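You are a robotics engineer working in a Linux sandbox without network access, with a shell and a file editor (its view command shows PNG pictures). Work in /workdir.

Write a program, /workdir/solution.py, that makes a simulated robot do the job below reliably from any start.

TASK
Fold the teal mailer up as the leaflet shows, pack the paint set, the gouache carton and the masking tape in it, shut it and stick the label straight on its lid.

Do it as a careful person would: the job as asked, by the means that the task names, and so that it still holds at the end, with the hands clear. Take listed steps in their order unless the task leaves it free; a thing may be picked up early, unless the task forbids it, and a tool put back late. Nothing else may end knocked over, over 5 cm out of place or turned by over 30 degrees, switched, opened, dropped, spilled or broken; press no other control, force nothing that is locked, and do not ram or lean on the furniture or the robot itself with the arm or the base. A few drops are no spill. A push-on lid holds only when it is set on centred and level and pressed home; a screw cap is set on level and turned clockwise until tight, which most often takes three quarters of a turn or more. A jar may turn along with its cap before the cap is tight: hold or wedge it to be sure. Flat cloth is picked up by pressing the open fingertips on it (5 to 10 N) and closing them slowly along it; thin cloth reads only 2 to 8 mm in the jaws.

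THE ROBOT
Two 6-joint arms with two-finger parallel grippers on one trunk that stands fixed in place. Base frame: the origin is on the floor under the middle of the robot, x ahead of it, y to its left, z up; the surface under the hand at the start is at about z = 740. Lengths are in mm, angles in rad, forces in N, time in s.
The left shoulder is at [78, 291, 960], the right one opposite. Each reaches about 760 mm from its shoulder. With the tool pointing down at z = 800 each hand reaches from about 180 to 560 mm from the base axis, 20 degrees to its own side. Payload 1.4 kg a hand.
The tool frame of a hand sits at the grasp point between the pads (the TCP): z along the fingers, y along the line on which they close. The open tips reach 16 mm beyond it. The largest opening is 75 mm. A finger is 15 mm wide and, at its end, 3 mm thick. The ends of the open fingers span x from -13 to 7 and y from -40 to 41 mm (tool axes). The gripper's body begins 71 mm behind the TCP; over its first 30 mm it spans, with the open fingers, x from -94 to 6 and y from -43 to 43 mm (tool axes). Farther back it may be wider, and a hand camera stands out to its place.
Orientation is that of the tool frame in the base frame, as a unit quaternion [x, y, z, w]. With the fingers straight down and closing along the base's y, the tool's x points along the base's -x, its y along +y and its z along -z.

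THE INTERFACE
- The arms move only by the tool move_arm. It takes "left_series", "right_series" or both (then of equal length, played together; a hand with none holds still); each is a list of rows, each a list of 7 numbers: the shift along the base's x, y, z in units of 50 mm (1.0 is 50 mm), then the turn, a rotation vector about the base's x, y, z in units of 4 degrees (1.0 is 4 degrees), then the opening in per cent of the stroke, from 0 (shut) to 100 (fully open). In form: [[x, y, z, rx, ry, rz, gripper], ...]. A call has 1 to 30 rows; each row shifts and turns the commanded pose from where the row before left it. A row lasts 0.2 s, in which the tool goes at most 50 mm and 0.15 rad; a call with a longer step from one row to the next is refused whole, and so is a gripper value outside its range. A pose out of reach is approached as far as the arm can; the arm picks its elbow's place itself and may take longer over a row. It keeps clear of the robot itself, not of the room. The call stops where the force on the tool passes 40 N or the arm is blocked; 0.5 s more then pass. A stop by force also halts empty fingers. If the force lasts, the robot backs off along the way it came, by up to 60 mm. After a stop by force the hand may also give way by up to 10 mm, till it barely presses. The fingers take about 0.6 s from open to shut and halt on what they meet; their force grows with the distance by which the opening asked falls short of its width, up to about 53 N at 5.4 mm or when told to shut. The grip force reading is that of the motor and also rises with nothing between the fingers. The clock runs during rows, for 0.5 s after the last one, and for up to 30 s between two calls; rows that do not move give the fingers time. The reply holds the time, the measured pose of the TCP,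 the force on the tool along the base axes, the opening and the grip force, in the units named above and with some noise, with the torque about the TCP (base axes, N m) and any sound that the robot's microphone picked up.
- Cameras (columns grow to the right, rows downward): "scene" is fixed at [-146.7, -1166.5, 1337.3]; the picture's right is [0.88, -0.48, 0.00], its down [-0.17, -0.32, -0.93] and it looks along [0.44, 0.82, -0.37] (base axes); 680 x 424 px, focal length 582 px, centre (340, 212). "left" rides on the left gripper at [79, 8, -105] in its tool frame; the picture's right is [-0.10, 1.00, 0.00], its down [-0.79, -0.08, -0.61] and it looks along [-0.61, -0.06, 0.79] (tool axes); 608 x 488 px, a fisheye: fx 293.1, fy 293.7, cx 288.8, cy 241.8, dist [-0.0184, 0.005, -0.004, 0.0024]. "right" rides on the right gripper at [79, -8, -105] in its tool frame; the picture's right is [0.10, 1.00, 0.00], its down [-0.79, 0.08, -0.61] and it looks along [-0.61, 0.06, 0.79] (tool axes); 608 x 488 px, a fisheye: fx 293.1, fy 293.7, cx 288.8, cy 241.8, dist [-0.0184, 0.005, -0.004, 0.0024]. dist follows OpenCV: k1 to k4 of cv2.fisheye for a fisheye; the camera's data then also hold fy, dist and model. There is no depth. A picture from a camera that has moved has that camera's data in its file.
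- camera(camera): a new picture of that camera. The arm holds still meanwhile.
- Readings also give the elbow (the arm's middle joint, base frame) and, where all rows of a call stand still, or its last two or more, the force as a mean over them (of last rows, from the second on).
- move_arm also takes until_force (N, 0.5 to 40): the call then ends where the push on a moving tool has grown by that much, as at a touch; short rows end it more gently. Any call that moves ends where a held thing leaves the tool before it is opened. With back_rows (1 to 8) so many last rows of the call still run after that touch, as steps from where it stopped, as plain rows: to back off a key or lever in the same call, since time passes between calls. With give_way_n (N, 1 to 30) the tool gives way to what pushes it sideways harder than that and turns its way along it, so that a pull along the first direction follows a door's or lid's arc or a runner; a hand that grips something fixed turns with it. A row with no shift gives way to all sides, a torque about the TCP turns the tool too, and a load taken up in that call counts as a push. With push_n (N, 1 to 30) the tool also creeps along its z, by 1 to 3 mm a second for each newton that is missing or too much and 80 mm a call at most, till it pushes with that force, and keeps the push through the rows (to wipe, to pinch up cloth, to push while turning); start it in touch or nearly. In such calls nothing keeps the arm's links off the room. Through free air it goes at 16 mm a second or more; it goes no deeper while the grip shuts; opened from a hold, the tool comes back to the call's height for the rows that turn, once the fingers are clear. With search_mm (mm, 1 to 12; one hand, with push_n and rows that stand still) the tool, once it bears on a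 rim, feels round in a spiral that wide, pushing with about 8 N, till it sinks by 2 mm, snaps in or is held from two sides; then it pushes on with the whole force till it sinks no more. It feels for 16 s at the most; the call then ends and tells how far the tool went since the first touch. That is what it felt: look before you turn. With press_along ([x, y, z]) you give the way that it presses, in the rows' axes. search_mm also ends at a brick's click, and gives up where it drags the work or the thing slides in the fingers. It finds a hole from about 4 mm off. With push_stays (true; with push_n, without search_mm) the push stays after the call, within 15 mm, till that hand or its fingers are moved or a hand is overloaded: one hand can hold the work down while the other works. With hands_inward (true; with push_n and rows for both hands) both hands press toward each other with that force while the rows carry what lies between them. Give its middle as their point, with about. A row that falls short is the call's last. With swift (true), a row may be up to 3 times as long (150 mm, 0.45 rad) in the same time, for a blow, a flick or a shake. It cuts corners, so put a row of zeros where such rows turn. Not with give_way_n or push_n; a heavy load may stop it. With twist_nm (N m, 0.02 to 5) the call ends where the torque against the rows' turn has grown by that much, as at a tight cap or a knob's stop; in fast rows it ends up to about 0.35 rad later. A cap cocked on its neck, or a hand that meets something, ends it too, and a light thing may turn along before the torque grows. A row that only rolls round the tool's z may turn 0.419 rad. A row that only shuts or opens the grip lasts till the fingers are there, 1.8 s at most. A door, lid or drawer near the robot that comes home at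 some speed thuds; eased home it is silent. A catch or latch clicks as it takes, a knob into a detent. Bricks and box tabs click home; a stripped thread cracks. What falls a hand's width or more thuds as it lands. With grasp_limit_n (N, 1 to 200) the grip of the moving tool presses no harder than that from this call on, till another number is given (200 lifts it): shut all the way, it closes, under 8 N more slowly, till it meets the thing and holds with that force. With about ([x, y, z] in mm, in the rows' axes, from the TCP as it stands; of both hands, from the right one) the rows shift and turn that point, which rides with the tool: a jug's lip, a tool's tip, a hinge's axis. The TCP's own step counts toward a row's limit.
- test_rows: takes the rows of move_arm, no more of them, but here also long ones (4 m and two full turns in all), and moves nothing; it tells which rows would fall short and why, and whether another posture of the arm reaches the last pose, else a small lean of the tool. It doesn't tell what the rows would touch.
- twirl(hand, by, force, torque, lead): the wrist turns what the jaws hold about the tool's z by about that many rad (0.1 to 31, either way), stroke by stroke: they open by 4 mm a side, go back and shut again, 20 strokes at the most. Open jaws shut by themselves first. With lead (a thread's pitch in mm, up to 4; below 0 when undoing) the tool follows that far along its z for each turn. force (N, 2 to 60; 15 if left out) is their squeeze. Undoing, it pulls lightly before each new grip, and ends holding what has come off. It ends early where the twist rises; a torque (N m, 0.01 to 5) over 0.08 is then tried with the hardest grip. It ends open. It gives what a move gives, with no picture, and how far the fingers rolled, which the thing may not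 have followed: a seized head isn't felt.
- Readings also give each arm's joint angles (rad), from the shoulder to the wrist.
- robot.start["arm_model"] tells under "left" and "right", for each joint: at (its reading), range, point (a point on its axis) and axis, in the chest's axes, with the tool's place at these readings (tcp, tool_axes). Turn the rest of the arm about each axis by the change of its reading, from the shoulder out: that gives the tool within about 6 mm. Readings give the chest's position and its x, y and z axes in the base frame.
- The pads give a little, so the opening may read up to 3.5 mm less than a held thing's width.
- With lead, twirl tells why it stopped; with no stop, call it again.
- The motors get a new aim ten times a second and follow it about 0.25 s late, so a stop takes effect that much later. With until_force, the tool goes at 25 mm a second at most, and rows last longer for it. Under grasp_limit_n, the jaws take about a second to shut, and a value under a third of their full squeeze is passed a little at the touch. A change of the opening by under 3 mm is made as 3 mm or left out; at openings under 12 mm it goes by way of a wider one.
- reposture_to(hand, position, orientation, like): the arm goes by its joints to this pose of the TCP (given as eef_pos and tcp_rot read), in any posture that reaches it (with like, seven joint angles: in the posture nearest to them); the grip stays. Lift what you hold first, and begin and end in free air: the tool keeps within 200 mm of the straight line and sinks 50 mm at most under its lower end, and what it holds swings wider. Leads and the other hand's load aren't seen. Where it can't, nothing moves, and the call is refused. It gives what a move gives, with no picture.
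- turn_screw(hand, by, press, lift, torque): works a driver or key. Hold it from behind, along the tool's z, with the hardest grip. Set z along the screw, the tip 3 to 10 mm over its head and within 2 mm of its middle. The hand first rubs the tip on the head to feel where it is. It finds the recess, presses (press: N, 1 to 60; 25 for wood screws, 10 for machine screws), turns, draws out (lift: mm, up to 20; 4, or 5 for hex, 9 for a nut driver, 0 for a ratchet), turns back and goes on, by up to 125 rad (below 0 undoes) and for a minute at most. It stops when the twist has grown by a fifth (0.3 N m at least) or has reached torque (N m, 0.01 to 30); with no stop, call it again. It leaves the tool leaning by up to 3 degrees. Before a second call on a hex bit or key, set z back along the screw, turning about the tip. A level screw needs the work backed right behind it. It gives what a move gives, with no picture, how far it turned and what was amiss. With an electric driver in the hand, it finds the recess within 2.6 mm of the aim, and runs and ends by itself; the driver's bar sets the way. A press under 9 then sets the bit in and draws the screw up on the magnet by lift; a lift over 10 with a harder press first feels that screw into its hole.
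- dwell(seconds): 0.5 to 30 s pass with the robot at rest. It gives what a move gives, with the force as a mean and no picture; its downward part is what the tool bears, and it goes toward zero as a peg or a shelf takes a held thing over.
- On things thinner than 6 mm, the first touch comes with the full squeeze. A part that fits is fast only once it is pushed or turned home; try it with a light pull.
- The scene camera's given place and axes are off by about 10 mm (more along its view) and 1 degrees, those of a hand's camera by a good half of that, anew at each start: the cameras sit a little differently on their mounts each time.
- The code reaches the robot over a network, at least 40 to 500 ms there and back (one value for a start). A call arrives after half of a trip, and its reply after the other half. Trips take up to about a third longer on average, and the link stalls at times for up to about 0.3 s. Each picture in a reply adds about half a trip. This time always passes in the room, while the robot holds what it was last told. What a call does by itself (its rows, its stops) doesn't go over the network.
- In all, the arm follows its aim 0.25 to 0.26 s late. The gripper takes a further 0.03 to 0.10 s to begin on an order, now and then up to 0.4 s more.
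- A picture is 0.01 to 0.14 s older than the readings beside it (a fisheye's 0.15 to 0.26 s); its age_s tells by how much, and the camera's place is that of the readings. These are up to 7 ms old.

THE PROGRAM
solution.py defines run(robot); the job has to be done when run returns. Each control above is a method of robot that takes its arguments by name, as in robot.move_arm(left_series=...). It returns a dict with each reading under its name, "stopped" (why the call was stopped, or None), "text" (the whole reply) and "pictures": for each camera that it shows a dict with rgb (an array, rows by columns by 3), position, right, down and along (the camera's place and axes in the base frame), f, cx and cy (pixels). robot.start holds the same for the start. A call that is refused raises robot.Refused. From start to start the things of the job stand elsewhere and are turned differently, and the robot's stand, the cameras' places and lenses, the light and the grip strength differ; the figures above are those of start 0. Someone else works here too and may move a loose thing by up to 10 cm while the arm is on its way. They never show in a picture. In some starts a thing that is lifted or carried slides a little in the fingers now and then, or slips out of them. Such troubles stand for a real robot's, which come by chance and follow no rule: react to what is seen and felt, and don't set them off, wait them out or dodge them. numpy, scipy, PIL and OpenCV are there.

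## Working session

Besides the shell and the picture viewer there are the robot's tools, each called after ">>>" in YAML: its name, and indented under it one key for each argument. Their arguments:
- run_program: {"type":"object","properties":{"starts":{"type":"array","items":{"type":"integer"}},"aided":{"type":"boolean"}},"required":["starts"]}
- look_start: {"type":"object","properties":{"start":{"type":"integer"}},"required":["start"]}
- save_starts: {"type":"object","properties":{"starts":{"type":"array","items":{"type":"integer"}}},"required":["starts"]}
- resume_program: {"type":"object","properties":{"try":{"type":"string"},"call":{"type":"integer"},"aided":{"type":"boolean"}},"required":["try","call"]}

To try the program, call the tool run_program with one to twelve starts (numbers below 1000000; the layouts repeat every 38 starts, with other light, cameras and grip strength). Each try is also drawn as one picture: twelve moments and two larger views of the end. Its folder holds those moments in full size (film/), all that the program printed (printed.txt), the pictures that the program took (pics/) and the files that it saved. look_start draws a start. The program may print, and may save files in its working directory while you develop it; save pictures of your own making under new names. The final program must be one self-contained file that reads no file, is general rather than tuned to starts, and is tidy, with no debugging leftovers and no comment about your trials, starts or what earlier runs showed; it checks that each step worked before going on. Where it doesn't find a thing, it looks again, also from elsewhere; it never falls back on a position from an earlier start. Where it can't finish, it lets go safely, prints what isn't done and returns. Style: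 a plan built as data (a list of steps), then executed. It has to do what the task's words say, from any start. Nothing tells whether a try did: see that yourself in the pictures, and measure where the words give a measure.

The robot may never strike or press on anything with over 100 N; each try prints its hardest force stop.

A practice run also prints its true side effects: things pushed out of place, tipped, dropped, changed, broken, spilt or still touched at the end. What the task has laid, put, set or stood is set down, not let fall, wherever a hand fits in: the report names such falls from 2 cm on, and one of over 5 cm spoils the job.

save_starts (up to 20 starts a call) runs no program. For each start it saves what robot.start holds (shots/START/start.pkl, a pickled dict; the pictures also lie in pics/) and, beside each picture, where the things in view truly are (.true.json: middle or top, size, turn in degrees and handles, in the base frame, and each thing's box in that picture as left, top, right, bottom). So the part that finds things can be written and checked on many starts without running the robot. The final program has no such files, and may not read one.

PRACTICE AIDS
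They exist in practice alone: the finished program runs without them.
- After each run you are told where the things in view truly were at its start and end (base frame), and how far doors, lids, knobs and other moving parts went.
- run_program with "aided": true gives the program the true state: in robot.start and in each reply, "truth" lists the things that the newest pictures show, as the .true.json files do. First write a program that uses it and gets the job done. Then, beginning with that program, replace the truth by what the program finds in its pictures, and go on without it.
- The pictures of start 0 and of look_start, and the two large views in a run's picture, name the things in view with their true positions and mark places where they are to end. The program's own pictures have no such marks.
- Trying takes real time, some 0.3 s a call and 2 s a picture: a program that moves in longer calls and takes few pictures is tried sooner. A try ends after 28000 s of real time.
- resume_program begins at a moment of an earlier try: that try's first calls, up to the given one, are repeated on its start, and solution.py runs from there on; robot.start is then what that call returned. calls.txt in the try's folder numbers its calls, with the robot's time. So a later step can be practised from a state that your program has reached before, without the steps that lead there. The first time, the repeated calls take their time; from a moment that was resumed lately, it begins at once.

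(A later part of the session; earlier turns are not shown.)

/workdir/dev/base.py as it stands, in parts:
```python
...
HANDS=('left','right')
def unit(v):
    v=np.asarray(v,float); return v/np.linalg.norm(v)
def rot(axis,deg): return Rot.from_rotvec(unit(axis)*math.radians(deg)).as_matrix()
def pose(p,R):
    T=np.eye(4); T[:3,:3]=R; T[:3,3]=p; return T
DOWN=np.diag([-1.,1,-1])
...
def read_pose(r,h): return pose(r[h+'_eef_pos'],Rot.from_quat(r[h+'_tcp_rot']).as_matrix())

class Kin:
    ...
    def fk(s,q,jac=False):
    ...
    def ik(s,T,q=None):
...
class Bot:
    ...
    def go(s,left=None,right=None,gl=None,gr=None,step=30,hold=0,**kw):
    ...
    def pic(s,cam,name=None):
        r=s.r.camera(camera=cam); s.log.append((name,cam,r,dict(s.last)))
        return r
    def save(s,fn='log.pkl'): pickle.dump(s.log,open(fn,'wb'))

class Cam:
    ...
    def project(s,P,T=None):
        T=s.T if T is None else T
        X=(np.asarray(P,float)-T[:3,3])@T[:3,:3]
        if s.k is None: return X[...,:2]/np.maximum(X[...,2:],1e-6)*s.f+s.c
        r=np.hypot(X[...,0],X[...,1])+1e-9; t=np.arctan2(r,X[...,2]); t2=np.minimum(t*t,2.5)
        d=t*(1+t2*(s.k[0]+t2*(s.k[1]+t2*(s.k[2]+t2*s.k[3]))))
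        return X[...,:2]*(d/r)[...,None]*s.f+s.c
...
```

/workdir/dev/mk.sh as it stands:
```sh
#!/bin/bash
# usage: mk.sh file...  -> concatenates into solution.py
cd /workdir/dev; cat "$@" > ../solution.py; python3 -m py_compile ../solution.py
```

View /tmp/m.png

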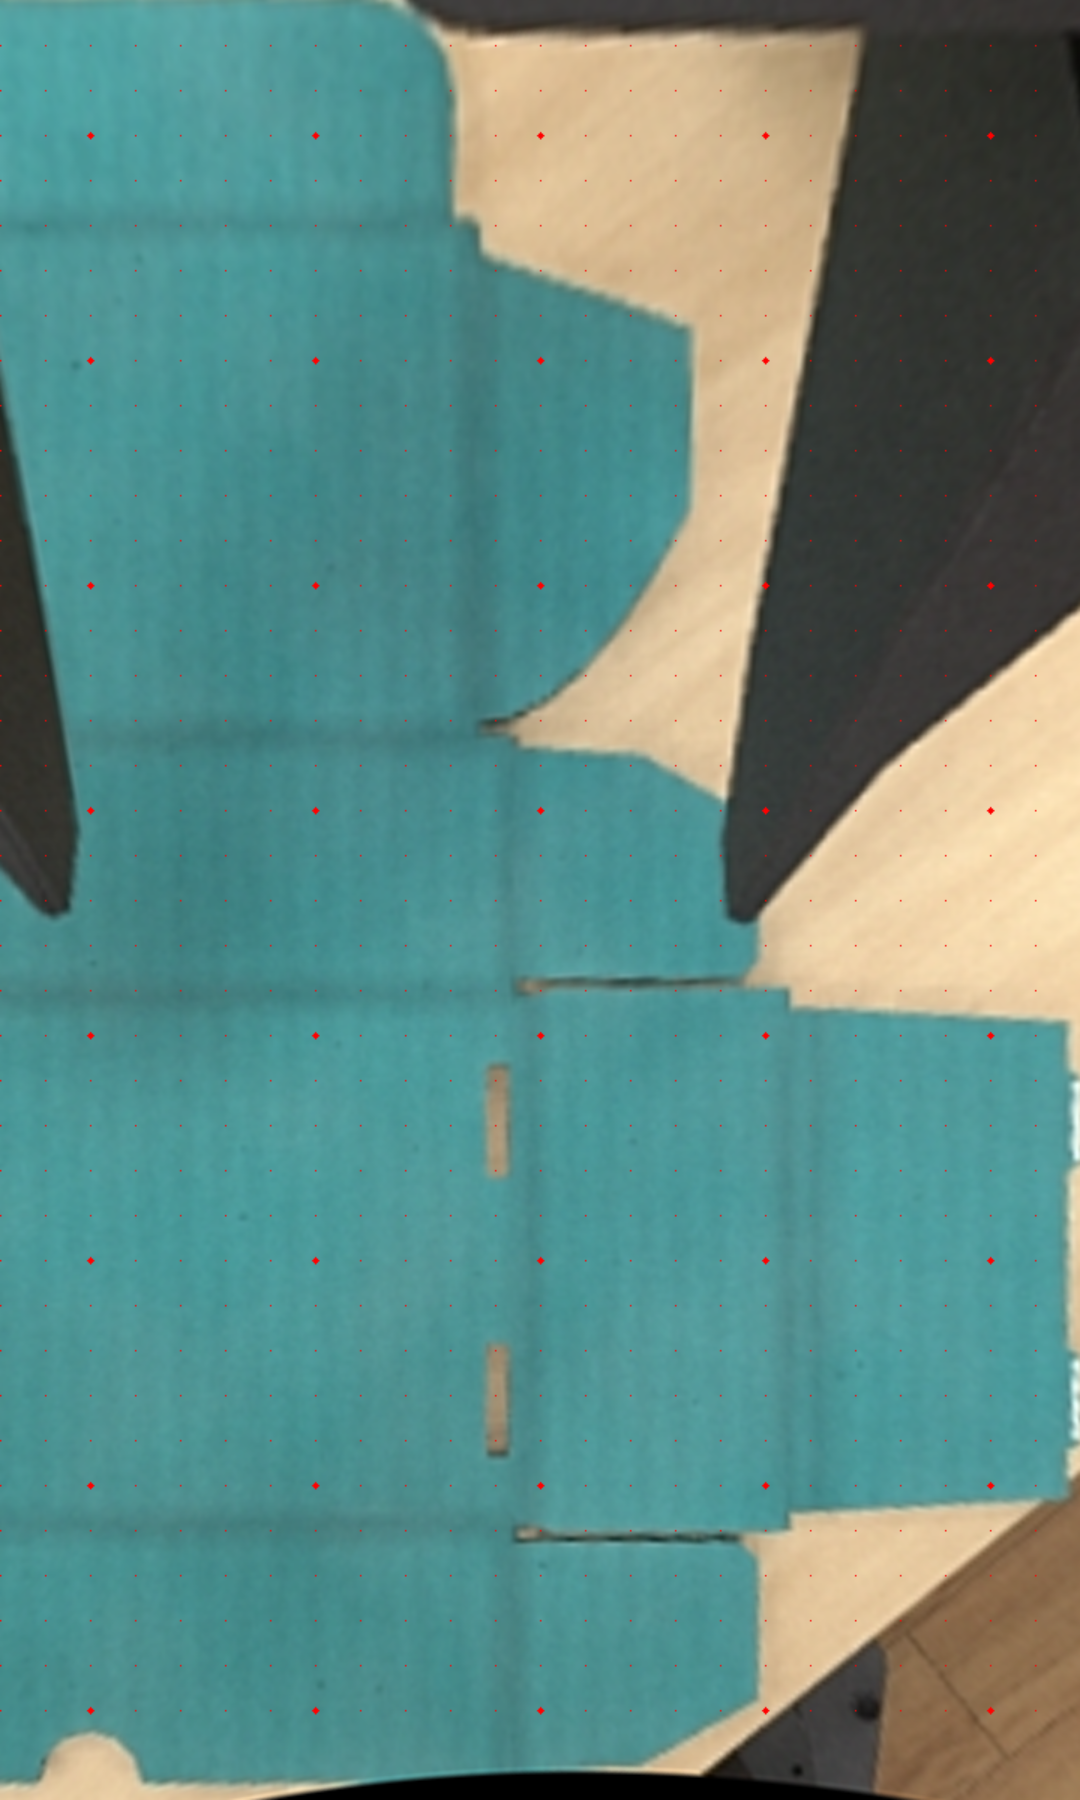

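```bash
cd /workdir/dev; cat > blank.py <<'E'

BOARD=2.8
HALF=[(0,-100.2),(5.5,-101.6),(9.5,-105.5),(10.9,-111),(89.9,-111),(89.9,-109.4),(117.5,-107.3),(141.9,-93.3),(141.9,-63.5),(137.7,-59),
      (148.3,-57),(148.3,-53.8),(208,-50.4),(208,50.4),(148.3,53.8),(148.3,57),(137.7,59),(141.9,63.5),(141.9,93.3),(117.5,107.3),(89.9,109.4),
      (89.9,115.5),(103,123),(112,133.5),(127.5,159.5),(127.5,198),(82.5,213.5),(82.5,221),(77,221),(77,248),(74.5,258),(68.5,264),(60,267.5),(0,267.5)]
OUTLINE=np.array(HALF+[(-x,y) for x,y in HALF[-2:0:-1]],float)
def edge_samples(poly,step=5.,trim=2.5):
    P=[];N=[];I=[]
    for i,(a,b) in enumerate(zip(poly,np.roll(poly,-1,0))):
        L=np.linalg.norm(b-a)
        if L<9: continue
        d=(b-a)/L
        for t in np.linspace(trim,L-trim,max(2,int(L/step))):
            P.append(a+d*t);N.append((d[1],-d[0]));I.append(i)
    return np.array(P),np.array(N),np.array(I)
def tealness(rgb):
    f=rgb.astype(np.float32); return (f[...,1]-f[...,0])/(f[...,1]+f[...,0]+20)
def sample(img,uv):
    uv=np.asarray(uv,np.float32); return cv2.remap(img,uv[...,0],uv[...,1],cv2.INTER_LINEAR)
def find_edges(cam,uv,n,reach):
    """Offsets along n at which teal gives way to the table."""
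    f=cam.rgb.astype(np.float32)
    t=np.arange(-reach-4,reach+4.01,.5)
    S=sample(f,uv[:,None]+t[None,:,None]*n[:,None])
    R,G,B=S[...,0],S[...,1],S[...,2]
    teal=(G-R)/(G+R+20); wood=(R-B)/(R+B+20)
    k=np.arange(8,len(t)-8)
    g=(R[:,k+1]-R[:,k-1]+R[:,k+2]-R[:,k-2])
    ok=(np.maximum(teal[:,k-8],teal[:,k-5])>.14)&(wood[:,k+6]>.06)&(R[:,k+6]>1.4*R[:,k-6])
    g=np.where(ok,g,0)*(1-.3*np.abs(t[k])/reach)
    j=g.argmax(1); i=np.arange(len(uv)); good=g[i,j]>15
    j=j+8
    w=np.clip(j[:,None]+np.arange(-6,7),0,len(t)-1); r=R[i[:,None],w]
    lo=r[:,:5].min(1); hi=r[:,-2:].mean(1)
    frac=np.clip((r-lo[:,None])/np.maximum(hi-lo,1)[:,None],0,1)
    return t[j]+.5*(6.5-frac.sum(1)),good
def nudge(T,x): return T@pose(x[:3],cv2.Rodrigues(np.asarray(x[3:6])/200.)[0])
def fit_flat(cam,T,reaches=(20,12,6,3,2),full=False):
    """T: the camera's pose in the blank's frame; refined on the outline."""
    P2,N2,I=edge_samples(OUTLINE)
    N=np.c_[N2,np.zeros(len(N2))]; D=np.cross([0,0,1],N)
    for reach in reaches:
        facing=((T[:2,3]-P2)*N2).sum(1)>0
        P=np.c_[P2,np.where(facing,0,BOARD)]
        uv=cam.project(P,T); d=cam.project(P+D,T)-uv; d/=np.linalg.norm(d,axis=1)[:,None]
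        n=np.c_[d[:,1],-d[:,0]]; n*=np.sign(((cam.project(P+N,T)-uv)*n).sum(1))[:,None]
        off,good=find_edges(cam,uv,n,reach)
        if good.sum()<20: return T,0,9
        tgt=uv+n*off[:,None]
        for _ in range(4):
            f=lambda x:((cam.project(P,nudge(T,x))-tgt)*n).sum(1)[good]
            r=f(np.zeros(6)); J=np.array([(f(e*.1)-r)/.1 for e in np.eye(6)]).T
            s=max(.3,1.5*np.median(np.abs(r))); w=1/(1+(r/(2*s))**2)
            T=nudge(T,-np.linalg.solve(J.T@(J*w[:,None])+.01*np.eye(6),J.T@(w*r)))
    if full: return T,P[good],n[good],tgt[good],I[good],r
    return T,int(good.sum()),float(np.median(np.abs(r)))
E
cat > e2.py <<'E'
def run(robot):
    b=Bot(robot); rng=np.random.default_rng(1)
    K={h:Kin(robot.start,h) for h in HANDS}
    m=[t for t in robot.start['truth'] if t['name']=='teal mailer'][0]
    c=np.array(m['centre'][:2])
    for h,sg in (('left',1),('right',-1)):
        o='right' if h=='left' else 'left'
        b.go(**{o:pose([250,-sg*380,980],DOWN)})
        n=0
        while n<22:
            p=np.r_[c+rng.uniform(-130,130,2),rng.uniform(800,920)]
            az=math.degrees(math.atan2(p[1]-sg*300,p[0]-60))
            R=rot([0,0,1],az)@rot([0,1,0],-rng.uniform(-5,35))@rot([1,0,0],rng.uniform(-30,30))@rot([0,0,1],rng.uniform(-80,80))@DOWN
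            T=pose(p,R); q,e=K[h].ik(T)
            if e>.5 or np.min(np.minimum(q-K[h].rng[:,0],K[h].rng[:,1]-q))<.15: continue
            cp=T@np.array([79,0,-105,1]); al=R@np.array([-.61,0,.79])
            if unit(np.r_[c,740]-cp[:3])@al<.8: continue
            mid=pose((p+b.cmd[h][:3,3])/2+[0,0,15],(Rot.from_matrix([R,b.cmd[h][:3,:3]]).mean()).as_matrix())
            if K[h].ik(mid)[1]>.5: continue
            b.go(**{h:[mid,T]},hold=2); n+=1
            if 'out of reach' in b.last['text']: print('short'); b.cmd[h]=b.T(h)
            b.pic(h,b.cmd[h].copy())
        b.go(**{h:pose([350,sg*200,950],DOWN)})
    b.log.append(robot.start); b.save()
E
./mk.sh base.py e2.py
```

```text
(no output)
```

>>> run_program:
  starts: [13,5]
  aided: true

```text
start 13: the program ran to its end; ended at 154 s after 92 calls; force stops 0; side effects: none; picture: runs/004_start13/film.png
truly, at the start (base frame, mm): teal mailer middle [388.0, -89.0, 741.0], turned -87.0 degrees; paint set middle [575.0, 148.0, 750.0], turned 70.0 degrees; teal mailer inside top [392.0, -88.0, 743.0], turned -87.0 degrees; gouache carton middle [302.0, 331.0, 751.0], turned -3.0 degrees; masking tape middle [435.0, 272.0, 749.0], turned -115.0 degrees; label middle [300.0, -432.0, 815.0], turned -77.0 degrees; teal mailer right outer wall middle [394.0, -209.0, 741.0], turned to -0.0 degrees (shut 90.0, open 0.0); teal mailer right front ear middle [311.0, -208.0, 741.0], turned to -0.0 degrees (shut 90.0, open 0.0); teal mailer right wall top middle [396.0, -240.0, 741.0], turned to 0.0 degrees (shut 90.0, open 0.0); teal mailer front wall middle [304.0, -93.0, 741.0], turned to 0.0 degrees (shut 90.0, open 0.0); teal mailer right inner wall middle [398.0, -271.0, 741.0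], turned to 0.0 degrees (shut 90.0, open 0.0); teal mailer right back ear middle [476.0, -199.0, 741.0], turned to 0.0 degrees (shut 90.0, open 0.0); teal mailer back wall middle [472.0, -84.0, 741.0], turned to -0.0 degrees (shut 90.0, open 0.0); teal mailer left front ear middle [299.0, 22.0, 741.0], turned to -0.0 degrees (shut 90.0, open 0.0); teal mailer left outer wall middle [381.0, 32.0, 741.0], turned to -0.0 degrees (shut 90.0, open 0.0); teal mailer right lid wing middle [561.0, -181.0, 741.0], turned to 0.0 degrees (shut 90.0, open 0.0)
truly, at the end (base frame, mm): teal mailer middle [388.0, -89.0, 741.0], turned -87.0 degrees; paint set middle [575.0, 148.0, 750.0], turned 70.0 degrees; teal mailer inside top [392.0, -88.0, 743.0], turned -87.0 degrees; gouache carton middle [302.0, 331.0, 751.0], turned -3.0 degrees; masking tape middle [435.0, 272.0, 749.0], turned -115.0 degrees; label middle [300.0, -432.0, 815.0], turned -77.0 degrees; teal mailer right front ear middle [311.0, -208.0, 741.0], turned to -0.0 degrees (shut 90.0, open 0.0); teal mailer right outer wall middle [394.0, -209.0, 741.0], turned to -0.0 degrees (shut 90.0, open 0.0); teal mailer right wall top middle [396.0, -240.0, 741.0], turned to 0.0 degrees (shut 90.0, open 0.0); teal mailer right inner wall middle [398.0, -271.0, 741.0], turned to 0.0 degrees (shut 90.0, open 0.0); teal mailer front wall middle [304.0, -93.0, 741.0], turned to 0.0 degrees (shut 90.0, open 0.0); teal mailer right back ear middle [476.0, -199.0, 741.0], turned to 0.0 degrees (shut 90.0, open 0.0); teal mailer back wall middle [472.0, -84.0, 741.0], turned to -0.0 degrees (shut 90.0, open 0.0); label feeder middle [349.0, -421.0, 777.0], turned -77.0 degrees; teal mailer right lid wing middle [561.0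, -181.0, 741.0], turned to 0.0 degrees (shut 90.0, open 0.0); teal mailer left front ear middle [299.0, 22.0, 741.0], turned to -0.0 degrees (shut 90.0, open 0.0)
truly, parts that move: teal mailer right outer wall turns from 90 (shut) to 0 (open) degrees: -0 at the start, -0 to -0 on the way, -0 at the end; teal mailer right front ear turns from 90 (shut) to 0 (open) degrees: -0 at the start, -0 to -0 on the way, -0 at the end; teal mailer right wall top turns from 90 (shut) to 0 (open) degrees: 0 at the start, 0 to 0 on the way, 0 at the end; teal mailer front wall turns from 90 (shut) to 0 (open) degrees: 0 at the start, 0 to 0 on the way, 0 at the end; teal mailer right inner wall turns from 90 (shut) to 0 (open) degrees: 0 at the start, 0 to 0 on the way, 0 at the end; teal mailer right back ear turns from 90 (shut) to 0 (open) degrees: 0 at the start, 0 to 0 on the way, 0 at the end; teal mailer back wall turns from 90 (shut) to 0 (open) degrees: -0 at the start, -0 to -0 on the way, -0 at the end; teal mailer left front ear turns from 90 (shut) to 0 (open) degrees: -0 at the start, -0 to -0 on the way, -0 at the end

start 5: the program ran to its end; ended at 141 s after 92 calls; force stops 0; side effects: none; picture: runs/004_start5/film.png
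truly, at the start (base frame, mm): teal mailer middle [331.0, -57.0, 741.0], turned -113.0 degrees; paint set middle [353.0, 215.0, 750.0], turned -117.0 degrees; teal mailer inside top [334.0, -59.0, 743.0], turned -113.0 degrees; gouache carton middle [457.0, 405.0, 751.0], turned -126.0 degrees; masking tape middle [464.0, 259.0, 749.0], turned 6.0 degrees; label middle [484.0, -357.0, 815.0], turned -74.0 degrees; teal mailer front wall middle [254.0, -25.0, 741.0], turned to 0.0 degrees (shut 90.0, open 0.0); teal mailer right front ear middle [210.0, -131.0, 741.0], turned to -0.0 degrees (shut 90.0, open 0.0); teal mailer right outer wall middle [283.0, -169.0, 741.0], turned to -0.0 degrees (shut 90.0, open 0.0); teal mailer right wall top middle [271.0, -197.0, 741.0], turned to 0.0 degrees (shut 90.0, open 0.0); teal mailer back wall middle [408.0, -90.0, 741.0], turned to -0.0 degrees (shut 90.0, open 0.0); teal mailer left front ear middle [300.0, 81.0, 741.0], turned to -0.0 degrees (shut 90.0, open 0.0); teal mailer left outer wall middle [378.0, 54.0, 741.0], turned to -0.0 degrees (shut 90.0, open 0.0); teal mailer right back ear middle [362.0, -195.0, 741.0], turned to 0.0 degrees (shut 90.0, open 0.0); teal mailer right inner wall middle [259.0, -225.0, 741.0], turned to 0.0 degrees (shut 90.0, open 0.0); teal mailer left wall top middle [390.0, 82.0, 741.0], turned to 0.0 degrees (shut 90.0, open 0.0)
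truly, at the end (base frame, mm): teal mailer middle [331.0, -57.0, 741.0], turned -113.0 degrees; paint set middle [353.0, 215.0, 750.0], turned -117.0 degrees; teal mailer inside top [334.0, -59.0, 743.0], turned -113.0 degrees; gouache carton middle [457.0, 405.0, 751.0], turned -126.0 degrees; masking tape middle [464.0, 259.0, 749.0], turned 6.0 degrees; label middle [484.0, -357.0, 815.0], turned -74.0 degrees; teal mailer right back ear middle [362.0, -195.0, 741.0], turned to 0.0 degrees (shut 90.0, open 0.0); teal mailer right outer wall middle [283.0, -169.0, 741.0], turned to -0.0 degrees (shut 90.0, open 0.0); teal mailer right wall top middle [271.0, -197.0, 741.0], turned to 0.0 degrees (shut 90.0, open 0.0); teal mailer right inner wall middle [259.0, -225.0, 741.0], turned to 0.0 degrees (shut 90.0, open 0.0); teal mailer right lid wing middle [445.0, -217.0, 741.0], turned to 0.0 degrees (shut 90.0, open 0.0); teal mailer back wall middle [408.0, -90.0, 741.0], turned to -0.0 degrees (shut 90.0, open 0.0); teal mailer lid middle [484.0, -123.0, 741.0], turned to -0.0 degrees (shut 90.0, open 0.0); teal mailer right front ear middle [210.0, -131.0, 741.0], turned to -0.0 degrees (shut 90.0, open 0.0); teal mailer front wall middle [254.0, -25.0, 741.0], turned to 0.0 degrees (shut 90.0, open 0.0); label feeder middle [532.0, -343.0, 777.0], turned -74.0 degrees
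truly, parts that move: teal mailer front wall turns from 90 (shut) to 0 (open) degrees: 0 at the start, 0 to 0 on the way, 0 at the end; teal mailer right front ear turns from 90 (shut) to 0 (open) degrees: -0 at the start, -0 to -0 on the way, -0 at the end; teal mailer right outer wall turns from 90 (shut) to 0 (open) degrees: -0 at the start, -0 to -0 on the way, -0 at the end; teal mailer right wall top turns from 90 (shut) to 0 (open) degrees: 0 at the start, 0 to 0 on the way, 0 at the end; teal mailer back wall turns from 90 (shut) to 0 (open) degrees: -0 at the start, -0 to -0 on the way, -0 at the end; teal mailer left front ear turns from 90 (shut) to 0 (open) degrees: -0 at the start, -0 to -0 on the way, -0 at the end; teal mailer left outer wall turns from 90 (shut) to 0 (open) degrees: -0 at the start, -0 to -0 on the way, -0 at the end; teal mailer right back ear turns from 90 (shut) to 0 (open) degrees: 0 at the start, 0 to 0 on the way, 0 at the end
```

```bash
cd /workdir; cat > /tmp/a.py <<'E'
import sys
exec(open('/workdir/dev/base.py').read()); exec(open('/workdir/dev/blank.py').read())
np.set_printoptions(precision=1,suppress=True,linewidth=200)
out={}
for run in ['004_start13','004_start5']:
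    L=pickle.load(open(f'/workdir/runs/{run}/log.pkl','rb')); st=L.pop()
    m=[t for t in st['truth'] if t['name']=='teal mailer'][0]
    F=pose(m['centre'][:2]+[740],rot([0,0,1],m['yaw']))
    D=[]
    for cmd,h,r,last in L:
        c=Cam(r['pictures'][h])
        T,n,e=fit_flat(c,np.linalg.inv(F)@c.T,(40,30,20,12,6,3,2))
        Tt=read_pose(last,h); W=F@T
        true=W@np.linalg.inv(c.T)@Tt
        q=np.array(last[h+'_joint angles'])[[0,1,3,4,5,6]]
        D.append((h,q,Tt,c,T,n,e,cmd))
        if len(D)%3==0: print(h[0],n,round(e,2),'true-read',true[:3,3]-Tt[:3,3],np.degrees(Rot.from_matrix(true[:3,:3]@Tt[:3,:3].T).as_rotvec()),'read-cmd',Tt[:3,3]-cmd[:3,3],np.degrees(Rot.from_matrix(Tt[:3,:3]@cmd[:3,:3].T).as_rotvec()),'fk',Kin(st,h).fk(q)[:3,3]-Tt[:3,3], (np.linalg.inv(Tt)@c.T)[:3,3])
    out[run]=(st,F,D)
    print([ (d[5],round(d[6],2)) for d in D])
pickle.dump(out,open('/tmp/cal.pkl','wb'))
E
python3 /tmp/a.py
```

```text
l 171 0.12 true-read [6.6 8.7 4. ] [1.9 0.2 0.5] read-cmd [ 1.3 -0.5  2. ] [-0.5  0.2 -0.2] fk [ 0.  -0.2  0.1] [  79.4    7.3 -106.4]
l 194 0.12 true-read [ 5.4 10.8  2.9] [2.5 0.5 0.5] read-cmd [0.9 0.2 2.3] [ 0.2  0.1 -0.1] fk [ 0.1  0.5 -0.1] [  79.7    7.7 -106.3]
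l 218 0.15 true-read [3.2 8.3 3.2] [2.3 0.9 0.6] read-cmd [ 0.5  0.7 -2.8] [0.6 0.4 0.1] fk [-0.3 -0.1  0. ] [  79.5    7.7 -106.3]
l 211 0.15 true-read [5.4 7.3 6.4] [2.2 0.8 0.6] read-cmd [-0.1  0.5 -1. ] [0.5 0.6 0. ] fk [-0.  -0.4  0.4] [  79.5    7.3 -106.4]
l 209 0.12 true-read [ 3.8 11.6  2.7] [2.  1.1 0.4] read-cmd [-0.7  0.1 -0.8] [ 0.6  0.6 -0.4] fk [-0.1 -0.2  0.2] [  79.6    7.3 -106.5]
l 141 0.1 true-read [5.7 7.1 3.1] [2.7 0.7 0.1] read-cmd [ 0.  -2.2  3.3] [ 0.  -0.4 -0.3] fk [ 0.3 -0.1  0.8] [  79.7    7.4 -106.2]
l 201 0.13 true-read [ 6.2 11.1  2.9] [2.3 1.  0.4] read-cmd [-0.6 -0.1  3.8] [-0.3  0.  -0.3] fk [-0.2 -0.3 -0.3] [  79.5    7.6 -106.3]
r 175 0.11 true-read [ 0.1 -0.1 -2.5] [-0.4  0.4 -1.6] read-cmd [ 1.1 -1.7  1.1] [-0.2 -0.2  0.1] fk [-0.1  0.4  0.7] [  78.6   -9.5 -105.7]
r 212 0.17 true-read [-3.2 -6.  -4.8] [ 0.3 -0.6 -1.7] read-cmd [0.9 2.4 0.4] [ 0.9  0.1 -0.4] fk [ 0.3 -0.2  0.3] [  78.7   -8.8 -105.6]
r 158 0.1 true-read [-5.6 -0.7 -3.7] [-0.5  0.7 -1.5] read-cmd [-1.2  2.2  1. ] [ 0.   0.  -0.2] fk [ 0.1 -0.3  0.6] [  78.5   -9.2 -105.7]
r 218 0.09 true-read [2.7 1.7 0.8] [-0.1  0.8 -1.4] read-cmd [-1.   1.9  0.3] [-0.   0.1 -0.1] fk [-0.2 -0.3 -0.2] [  78.7   -8.8 -106. ]
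r 188 0.13 true-read [ 1.9  1.6 -1.1] [-0.3  0.3 -1.5] read-cmd [-1.6  1.1  0.6] [0.2 0.7 0.3] fk [-0.6 -0.3  0. ] [  78.3   -9.3 -105.7]
r 223 0.09 true-read [ 3.3  0.3 -0.9] [ 0.2  0.2 -1.6] read-cmd [-2.   1.2  0.6] [0.4 0.1 0.4] fk [0.1 0.  0.5] [  78.3   -8.9 -105.8]
r 187 0.16 true-read [ 1.1  1.8 -1.5] [-0.6  0.7 -1.5] read-cmd [-3.7  1.3  0.7] [-0.3 -0.2  0.3] fk [ 0.2 -0.4  0. ] [  78.4   -9.1 -105.9]
[(217, 0.1), (208, 0.17), (171, 0.12), (181, 0.11), (215, 0.13), (194, 0.12), (207, 0.15), (153, 0.2), (218, 0.15), (188, 0.13), (210, 0.14), (211, 0.15), (132, 0.12), (173, 0.16), (209, 0.12), (214, 0.11), (169, 0.11), (141, 0.1), (164, 0.14), (241, 0.17), (201, 0.13), (184, 0.09), (227, 0.14), (175, 0.11), (213, 0.11), (196, 0.15), (212, 0.17), (242, 0.12), (176, 0.18), (158, 0.1), (203, 0.14), (227, 0.11), (218, 0.09), (216, 0.15), (174, 0.09), (188, 0.13), (233, 0.18), (208, 0.11), (223, 0.09), (231, 0.09), (218, 0.13), (187, 0.16), (158, 0.13), (219, 0.14)]
l 182 0.15 true-read [-2.3 -1.7  4.7] [-2.   0.4 -3.4] read-cmd [ 0.  -0.6  3.6] [-0.3  0.1 -0.1] fk [-0.2  0.2 -0. ] [  79.3    7.6 -106.1]
l 187 0.16 true-read [-1.5  2.8  7.9] [-3.1 -2.2 -3.8] read-cmd [ 1.7  1.2 -0.5] [0.1 0.  0.4] fk [ 0.5 -0.   0.1] [  79.     7.2 -106.5]
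l 198 0.17 true-read [-3.4 -4.6  2.3] [-2.7  0.8 -3.9] read-cmd [1.3 0.4 3.7] [-0.1 -0.4  0.2] fk [ 0.1 -0.2 -0. ] [  78.8    7.7 -106.8]
l 198 0.18 true-read [-5.6 -2.1  5.6] [-1.7  0.  -4.5] read-cmd [ 1.8 -2.1 -0.8] [ 0.4  0.6 -0. ] fk [ 0.4 -0.   0.3] [  79.5    7.3 -106.6]
l 196 0.1 true-read [-6.1 -5.2  3.6] [-2.4  1.1 -3.6] read-cmd [ 0.2 -0.8  0.3] [0.2 0.4 0.4] fk [-0.1 -0.3  0.1] [  79.4    7.5 -106.7]
l 182 0.17 true-read [-5.5 -1.8 -0.6] [-0.7  1.6 -3.7] read-cmd [ 1.4 -0.3  4.6] [-0.5  0.1 -0.1] fk [0.1 0.3 0.1] [  78.9    7.5 -106.9]
l 224 0.12 true-read [0.7 2.9 5.1] [-3.3 -1.1 -3.1] read-cmd [1.5 1.4 1.9] [-0.2 -0.3  0. ] fk [-0.6 -0.1  0.2] [  79.2    7.4 -106.5]
r 218 0.13 true-read [ 3.5  5.3 -2.1] [-0.8 -0.9 -0.6] read-cmd [-1.5  0.8 -2.4] [-0.5  0.2  0.5] fk [ 0.5 -0.   0.6] [  78.7   -9.3 -105.9]
r 164 0.11 true-read [ 2.4  5.5 -1.4] [-0.2 -1.2 -0.6] read-cmd [ 3.7 -0.4  0.3] [-0.2  0.2  0. ] fk [0.5 0.2 0.5] [  78.4   -9.  -105.7]
r 193 0.15 true-read [-3.3  1.2 -4. ] [-0.6 -1.1 -0.4] read-cmd [ 2.4  1.1 -0.8] [-0.5 -0.1  0. ] fk [-0.  -0.2 -0.2] [  78.7   -8.9 -105.9]
r 154 0.13 true-read [-2.9 -2.6 -3.6] [-0.5 -1.4 -0.5] read-cmd [ 1.  -1.8 -3.4] [-0.1  0.6 -0.4] fk [0.1 0.2 0.5] [  77.9   -8.8 -105.7]
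r 201 0.16 true-read [ 2.2  6.1 -2.4] [-0.5 -1.3 -0.6] read-cmd [ 0.2  2.1 -2.6] [-0.2 -0.2  0.1] fk [-0.2  0.1  0.1] [  78.4   -9.1 -105.7]
r 187 0.12 true-read [ 2.1  5.6 -2.3] [-0.1 -1.4 -0.2] read-cmd [-0.4  1.  -1.9] [-0.2  0.2  0.1] fk [-0.1  0.1 -0.1] [  78.7   -9.1 -105.8]
r 176 0.16 true-read [-2.8  2.5 -4.7] [-0.5 -1.1 -0.5] read-cmd [0.8 1.7 1. ] [ 0.4 -0.  -0.1] fk [-0.3 -0.4 -0.5] [  78.5   -9.  -105.8]
[(242, 0.19), (193, 0.16), (182, 0.15), (112, 0.2), (189, 0.16), (187, 0.16), (195, 0.14), (176, 0.13), (198, 0.17), (215, 0.15), (157, 0.21), (198, 0.18), (181, 0.17), (186, 0.16), (196, 0.1), (148, 0.12), (200, 0.19), (182, 0.17), (207, 0.16), (200, 0.15), (224, 0.12), (149, 0.12), (0, 9), (218, 0.13), (213, 0.16), (223, 0.16), (164, 0.11), (112, 0.13), (167, 0.14), (193, 0.15), (200, 0.14), (221, 0.14), (154, 0.13), (216, 0.16), (133, 0.12), (201, 0.16), (179, 0.13), (188, 0.13), (187, 0.12), (181, 0.16), (131, 0.12), (176, 0.16), (237, 0.15), (210, 0.16)]
```

```bash
cd /workdir; cat > /tmp/b.py <<'E'
import sys
exec(open('/workdir/dev/base.py').read()); exec(open('/workdir/dev/blank.py').read())
from scipy.optimize import least_squares
np.set_printoptions(precision=2,suppress=True,linewidth=200)
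out=pickle.load(open('/tmp/cal.pkl','rb'))
def grav(K,q):
    T,J,P,A=K.fk(q,True)
    ms=[(1.3,(P[1]+P[2])/2,1),(1.0,(P[2]+P[3])/2,2),(.45,P[3],2),(.45,P[4],3),(.4,P[5],4),(.6,(T@[-35,0,-85,1])[:3],5)]
    tau=np.zeros(6)
    for m,c,k in ms:
        for j in range(k+1): tau[j]+=A[j]@np.cross(c-P[j],[0,0,-9.81*m])/1000
    return tau
for run,(st,F,D) in out.items():
  for h in HANDS:
    K=Kin(st,h); d=[x for x in D if x[0]==h and x[5]>100]
    X0=np.mean([np.linalg.inv(x[2])@x[3].T for x in d],0); X0[:3,:3]=Rot.from_matrix(X0[:3,:3]).as_matrix()
    G=np.array([grav(K,x[1]) for x in d]); Q=np.array([x[1] for x in d]); dQ=np.sign(np.diff(np.r_[[K.at],Q],axis=0))
    for name,use in (('off',(1,0,0,0)),('off+grav',(1,1,0,0)),('+back',(1,1,1,0)),('+dir',(1,1,1,1))):
        def res(p,pri=True):
            r=[]; X=nudge(X0,p[:6]); FF=F@pose([p[6],p[7],0],rot([0,0,1],p[8]))
            for x,g,dq in zip(d,G,dQ):
                q=x[1]+np.radians(p[9:15]+use[1]*p[15:21]*g+use[2]*p[21:27]*np.tanh(g/.03)+use[3]*p[27:33]*dq)
                A=K.fk(q)@K_corr(x); B=FF@x[4]@np.linalg.inv(X)
                r+=[*(A[:3,3]-B[:3,3]),*(Rot.from_matrix(A[:3,:3]@B[:3,:3].T).as_rotvec()*200)]
            return np.r_[r,p[:6]/[5,5,5,3,3,3]*.5,p[6:9]/[.5,.5,.5]*.5,p[9:15]/2*.5,p[15:]/1*.5] if pri else np.reshape(r,(-1,6))
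        K_corr=lambda x:np.eye(4)
        o=least_squares(res,np.zeros(33)); r=res(o.x,False)
        print(run,h,name,'rms',np.sqrt((r**2).mean(0)))
        if name in('+dir','off+grav'): print('   X',o.x[:3],np.degrees(o.x[3:6]/200),'F',o.x[6:9],'off',o.x[9:15],'\n   c',o.x[15:21],'b',o.x[21:27],'dir',o.x[27:33])
print(G.min(0),G.max(0))
E
python3 /tmp/b.py
```

```text
004_start13 left off rms [0.97 1.09 0.76 0.66 0.42 0.61]
004_start13 left off+grav rms [0.95 1.01 0.71 0.61 0.39 0.59]
   X [ 3.05  5.3  -3.29] [ 0.35 -0.08 -0.34] F [-2.93 -2.31  0.62] off [-0.55 -0.31  0.16  1.52  1.    0.07] 
   c [-0.    0.04 -0.01  0.49  0.51  0.77] b [0. 0. 0. 0. 0. 0.] dir [0. 0. 0. 0. 0. 0.]
004_start13 left +back rms [0.94 1.   0.71 0.62 0.39 0.55]
004_start13 left +dir rms [0.67 0.56 0.69 0.6  0.39 0.58]
   X [ 2.93  5.91 -4.17] [ 0.35 -0.06 -0.36] F [-2.41 -1.92  0.66] off [-0.48  0.15 -0.02  1.12  1.    0.1 ] 
   c [-0.    0.02 -0.02  0.38  0.11  0.03] b [-0.    0.04 -0.    0.4   0.1   0.07] dir [-0.16 -0.01 -0.03 -0.03 -0.02 -0.06]
004_start13 right off rms [0.57 0.98 0.8  0.62 0.51 0.56]
004_start13 right off+grav rms [0.5  0.84 0.66 0.49 0.43 0.51]
   X [ 4.35 -1.47  2.56] [-0.05 -0.2  -0.14] F [ 0.21 -0.46 -0.3 ] off [-0.36 -0.77  0.38 -0.29  0.2   1.51] 
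   c [-0.    0.06  0.02  0.65 -0.09  1.48] b [0. 0. 0. 0. 0. 0.] dir [0. 0. 0. 0. 0. 0.]
004_start13 right +back rms [0.45 0.84 0.65 0.48 0.38 0.37]
004_start13 right +dir rms [0.38 0.7  0.61 0.45 0.35 0.37]
   X [ 4.41 -0.96  2.04] [-0.09 -0.22 -0.16] F [ 0.12 -0.29 -0.26] off [-0.39 -0.33  0.19 -1.24  0.17  1.47] 
   c [ 0.    0.03  0.04  0.49 -0.68  0.01] b [ 0.   -0.08  0.05  0.92  0.13  0.17] dir [-0.1   0.01 -0.03  0.   -0.01 -0.01]
004_start5 left off rms [0.95 0.83 1.41 0.54 0.62 0.73]
004_start5 left off+grav rms [0.86 0.69 1.26 0.62 0.51 0.7 ]
   X [-0.25  4.11 -5.82] [-0.74 -0.4   0.6 ] F [ 0.69  1.37 -0.68] off [-0.34 -1.05  0.61 -2.25 -2.63 -3.71] 
   c [0.   0.07 0.12 0.2  0.84 1.4 ] b [0. 0. 0. 0. 0. 0.] dir [0. 0. 0. 0. 0. 0.]
004_start5 left +back rms [0.82 0.67 1.27 0.67 0.51 0.63]
004_start5 left +dir rms [0.57 0.55 1.26 0.55 0.46 0.63]
   X [-0.11  3.76 -5.86] [-0.77 -0.4   0.6 ] F [ 0.93  1.8  -0.74] off [-0.29 -0.8   0.31 -1.9  -2.65 -3.77] 
   c [-0.    0.08  0.11  0.29  0.32 -0.03] b [-0.   -0.2   0.08 -0.25  0.09  0.25] dir [-0.1  -0.06 -0.03 -0.04  0.   -0.08]
004_start5 right off rms [0.94 0.71 0.59 0.51 0.62 0.64]
004_start5 right off+grav rms [0.65 0.53 0.55 0.49 0.44 0.64]
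   X [ 4.53 -2.86  1.98] [0.09 0.36 0.11] F [ 0.34 -0.12  0.17] off [ 0.59 -0.56 -0.13 -0.74  1.6   0.73] 
   c [-0.    0.04  0.09  0.43 -0.18  0.62] b [0. 0. 0. 0. 0. 0.] dir [0. 0. 0. 0. 0. 0.]
004_start5 right +back rms [0.61 0.55 0.53 0.46 0.41 0.62]
004_start5 right +dir rms [0.48 0.44 0.49 0.39 0.39 0.41]
   X [ 4.41 -2.21  1.33] [0.07 0.36 0.11] F [ 0.22 -0.07  0.16] off [ 0.58 -0.14 -0.17 -0.89  1.61  0.77] 
   c [ 0.    0.01  0.11  0.18 -0.47 -0.04] b [ 0.   -0.03 -0.04  0.12  0.05  0.04] dir [-0.13  0.04 -0.03 -0.01 -0.04  0.03]
[ 0.    4.15  3.57 -0.27 -0.3  -0.03] [ 0.   13.08  6.04  1.05  0.34  0.02]
```

```bash
cd /workdir; cat > /tmp/c.py <<'E'
exec(open('/workdir/dev/base.py').read())
np.set_printoptions(precision=2,suppress=True,linewidth=200)
out=pickle.load(open('/tmp/cal.pkl','rb'))
for run,(st,F,D) in out.items():
  for h in HANDS:
    K=Kin(st,h); d=[x for x in D if x[0]==h]
    E=[];S=[]
    for a,b in zip(d,d[1:]):
        qc=K.ik(b[7],b[1])[0]
        mid=pose((a[7][:3,3]+b[7][:3,3])/2+[0,0,15],(Rot.from_matrix([a[7][:3,:3],b[7][:3,:3]]).mean()).as_matrix())
        near=pose(.1*mid[:3,3]+.9*b[7][:3,3],Rot.from_matrix([mid[:3,:3],b[7][:3,:3]]).mean([.1,.9]).as_matrix())
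        s=qc-K.ik(near,qc)[0]
        E.append(np.degrees(b[1]-qc)); S.append(s)
    E=np.array(E);S=np.sign(S)
    print(run,h)
    for j in range(6):
        print(j,'+',E[S[:,j]>0,j].mean().round(2),E[S[:,j]>0,j].std().round(2),'-',E[S[:,j]<0,j].mean().round(2),E[S[:,j]<0,j].std().round(2),end=' | ')
    print()
E
python3 /tmp/c.py
```

```text
004_start13 left
0 + -0.09 0.09 - 0.23 0.08 | 1 + -0.23 0.23 - 0.64 0.09 | 2 + -0.81 0.21 - -0.3 0.39 | 3 + 0.2 0.27 - 0.83 0.19 | 4 + -0.27 0.21 - 0.23 0.23 | 5 + -0.3 0.14 - 0.1 0.19 | 
004_start13 right
0 + 0.1 0.21 - 0.26 0.13 | 1 + -0.51 0.19 - -0.01 0.17 | 2 + 0.07 0.24 - 0.53 0.25 | 3 + -0.33 0.34 - 0.16 0.34 | 4 + -0.29 0.18 - 0.21 0.09 | 5 + -0.01 0.2 - 0.47 0.21 | 
004_start5 left
0 + -0.12 0.14 - 0.08 0.13 | 1 + -0.22 0.29 - 0.62 0.17 | 2 + -0.67 0.4 - -0.18 0.51 | 3 + 0.19 0.36 - 0.54 0.37 | 4 + -0.26 0.18 - 0.27 0.15 | 5 + -0.14 0.12 - 0.23 0.18 | 
004_start5 right
0 + -0.19 0.14 - 0.13 0.32 | 1 + 0.04 0.39 - 0.55 0.29 | 2 + -0.54 0.34 - 0.06 0.44 | 3 + -0.28 0.29 - 0.27 0.37 | 4 + -0.21 0.15 - 0.25 0.23 | 5 + -0.09 0.21 - 0.09 0.37 | 
```

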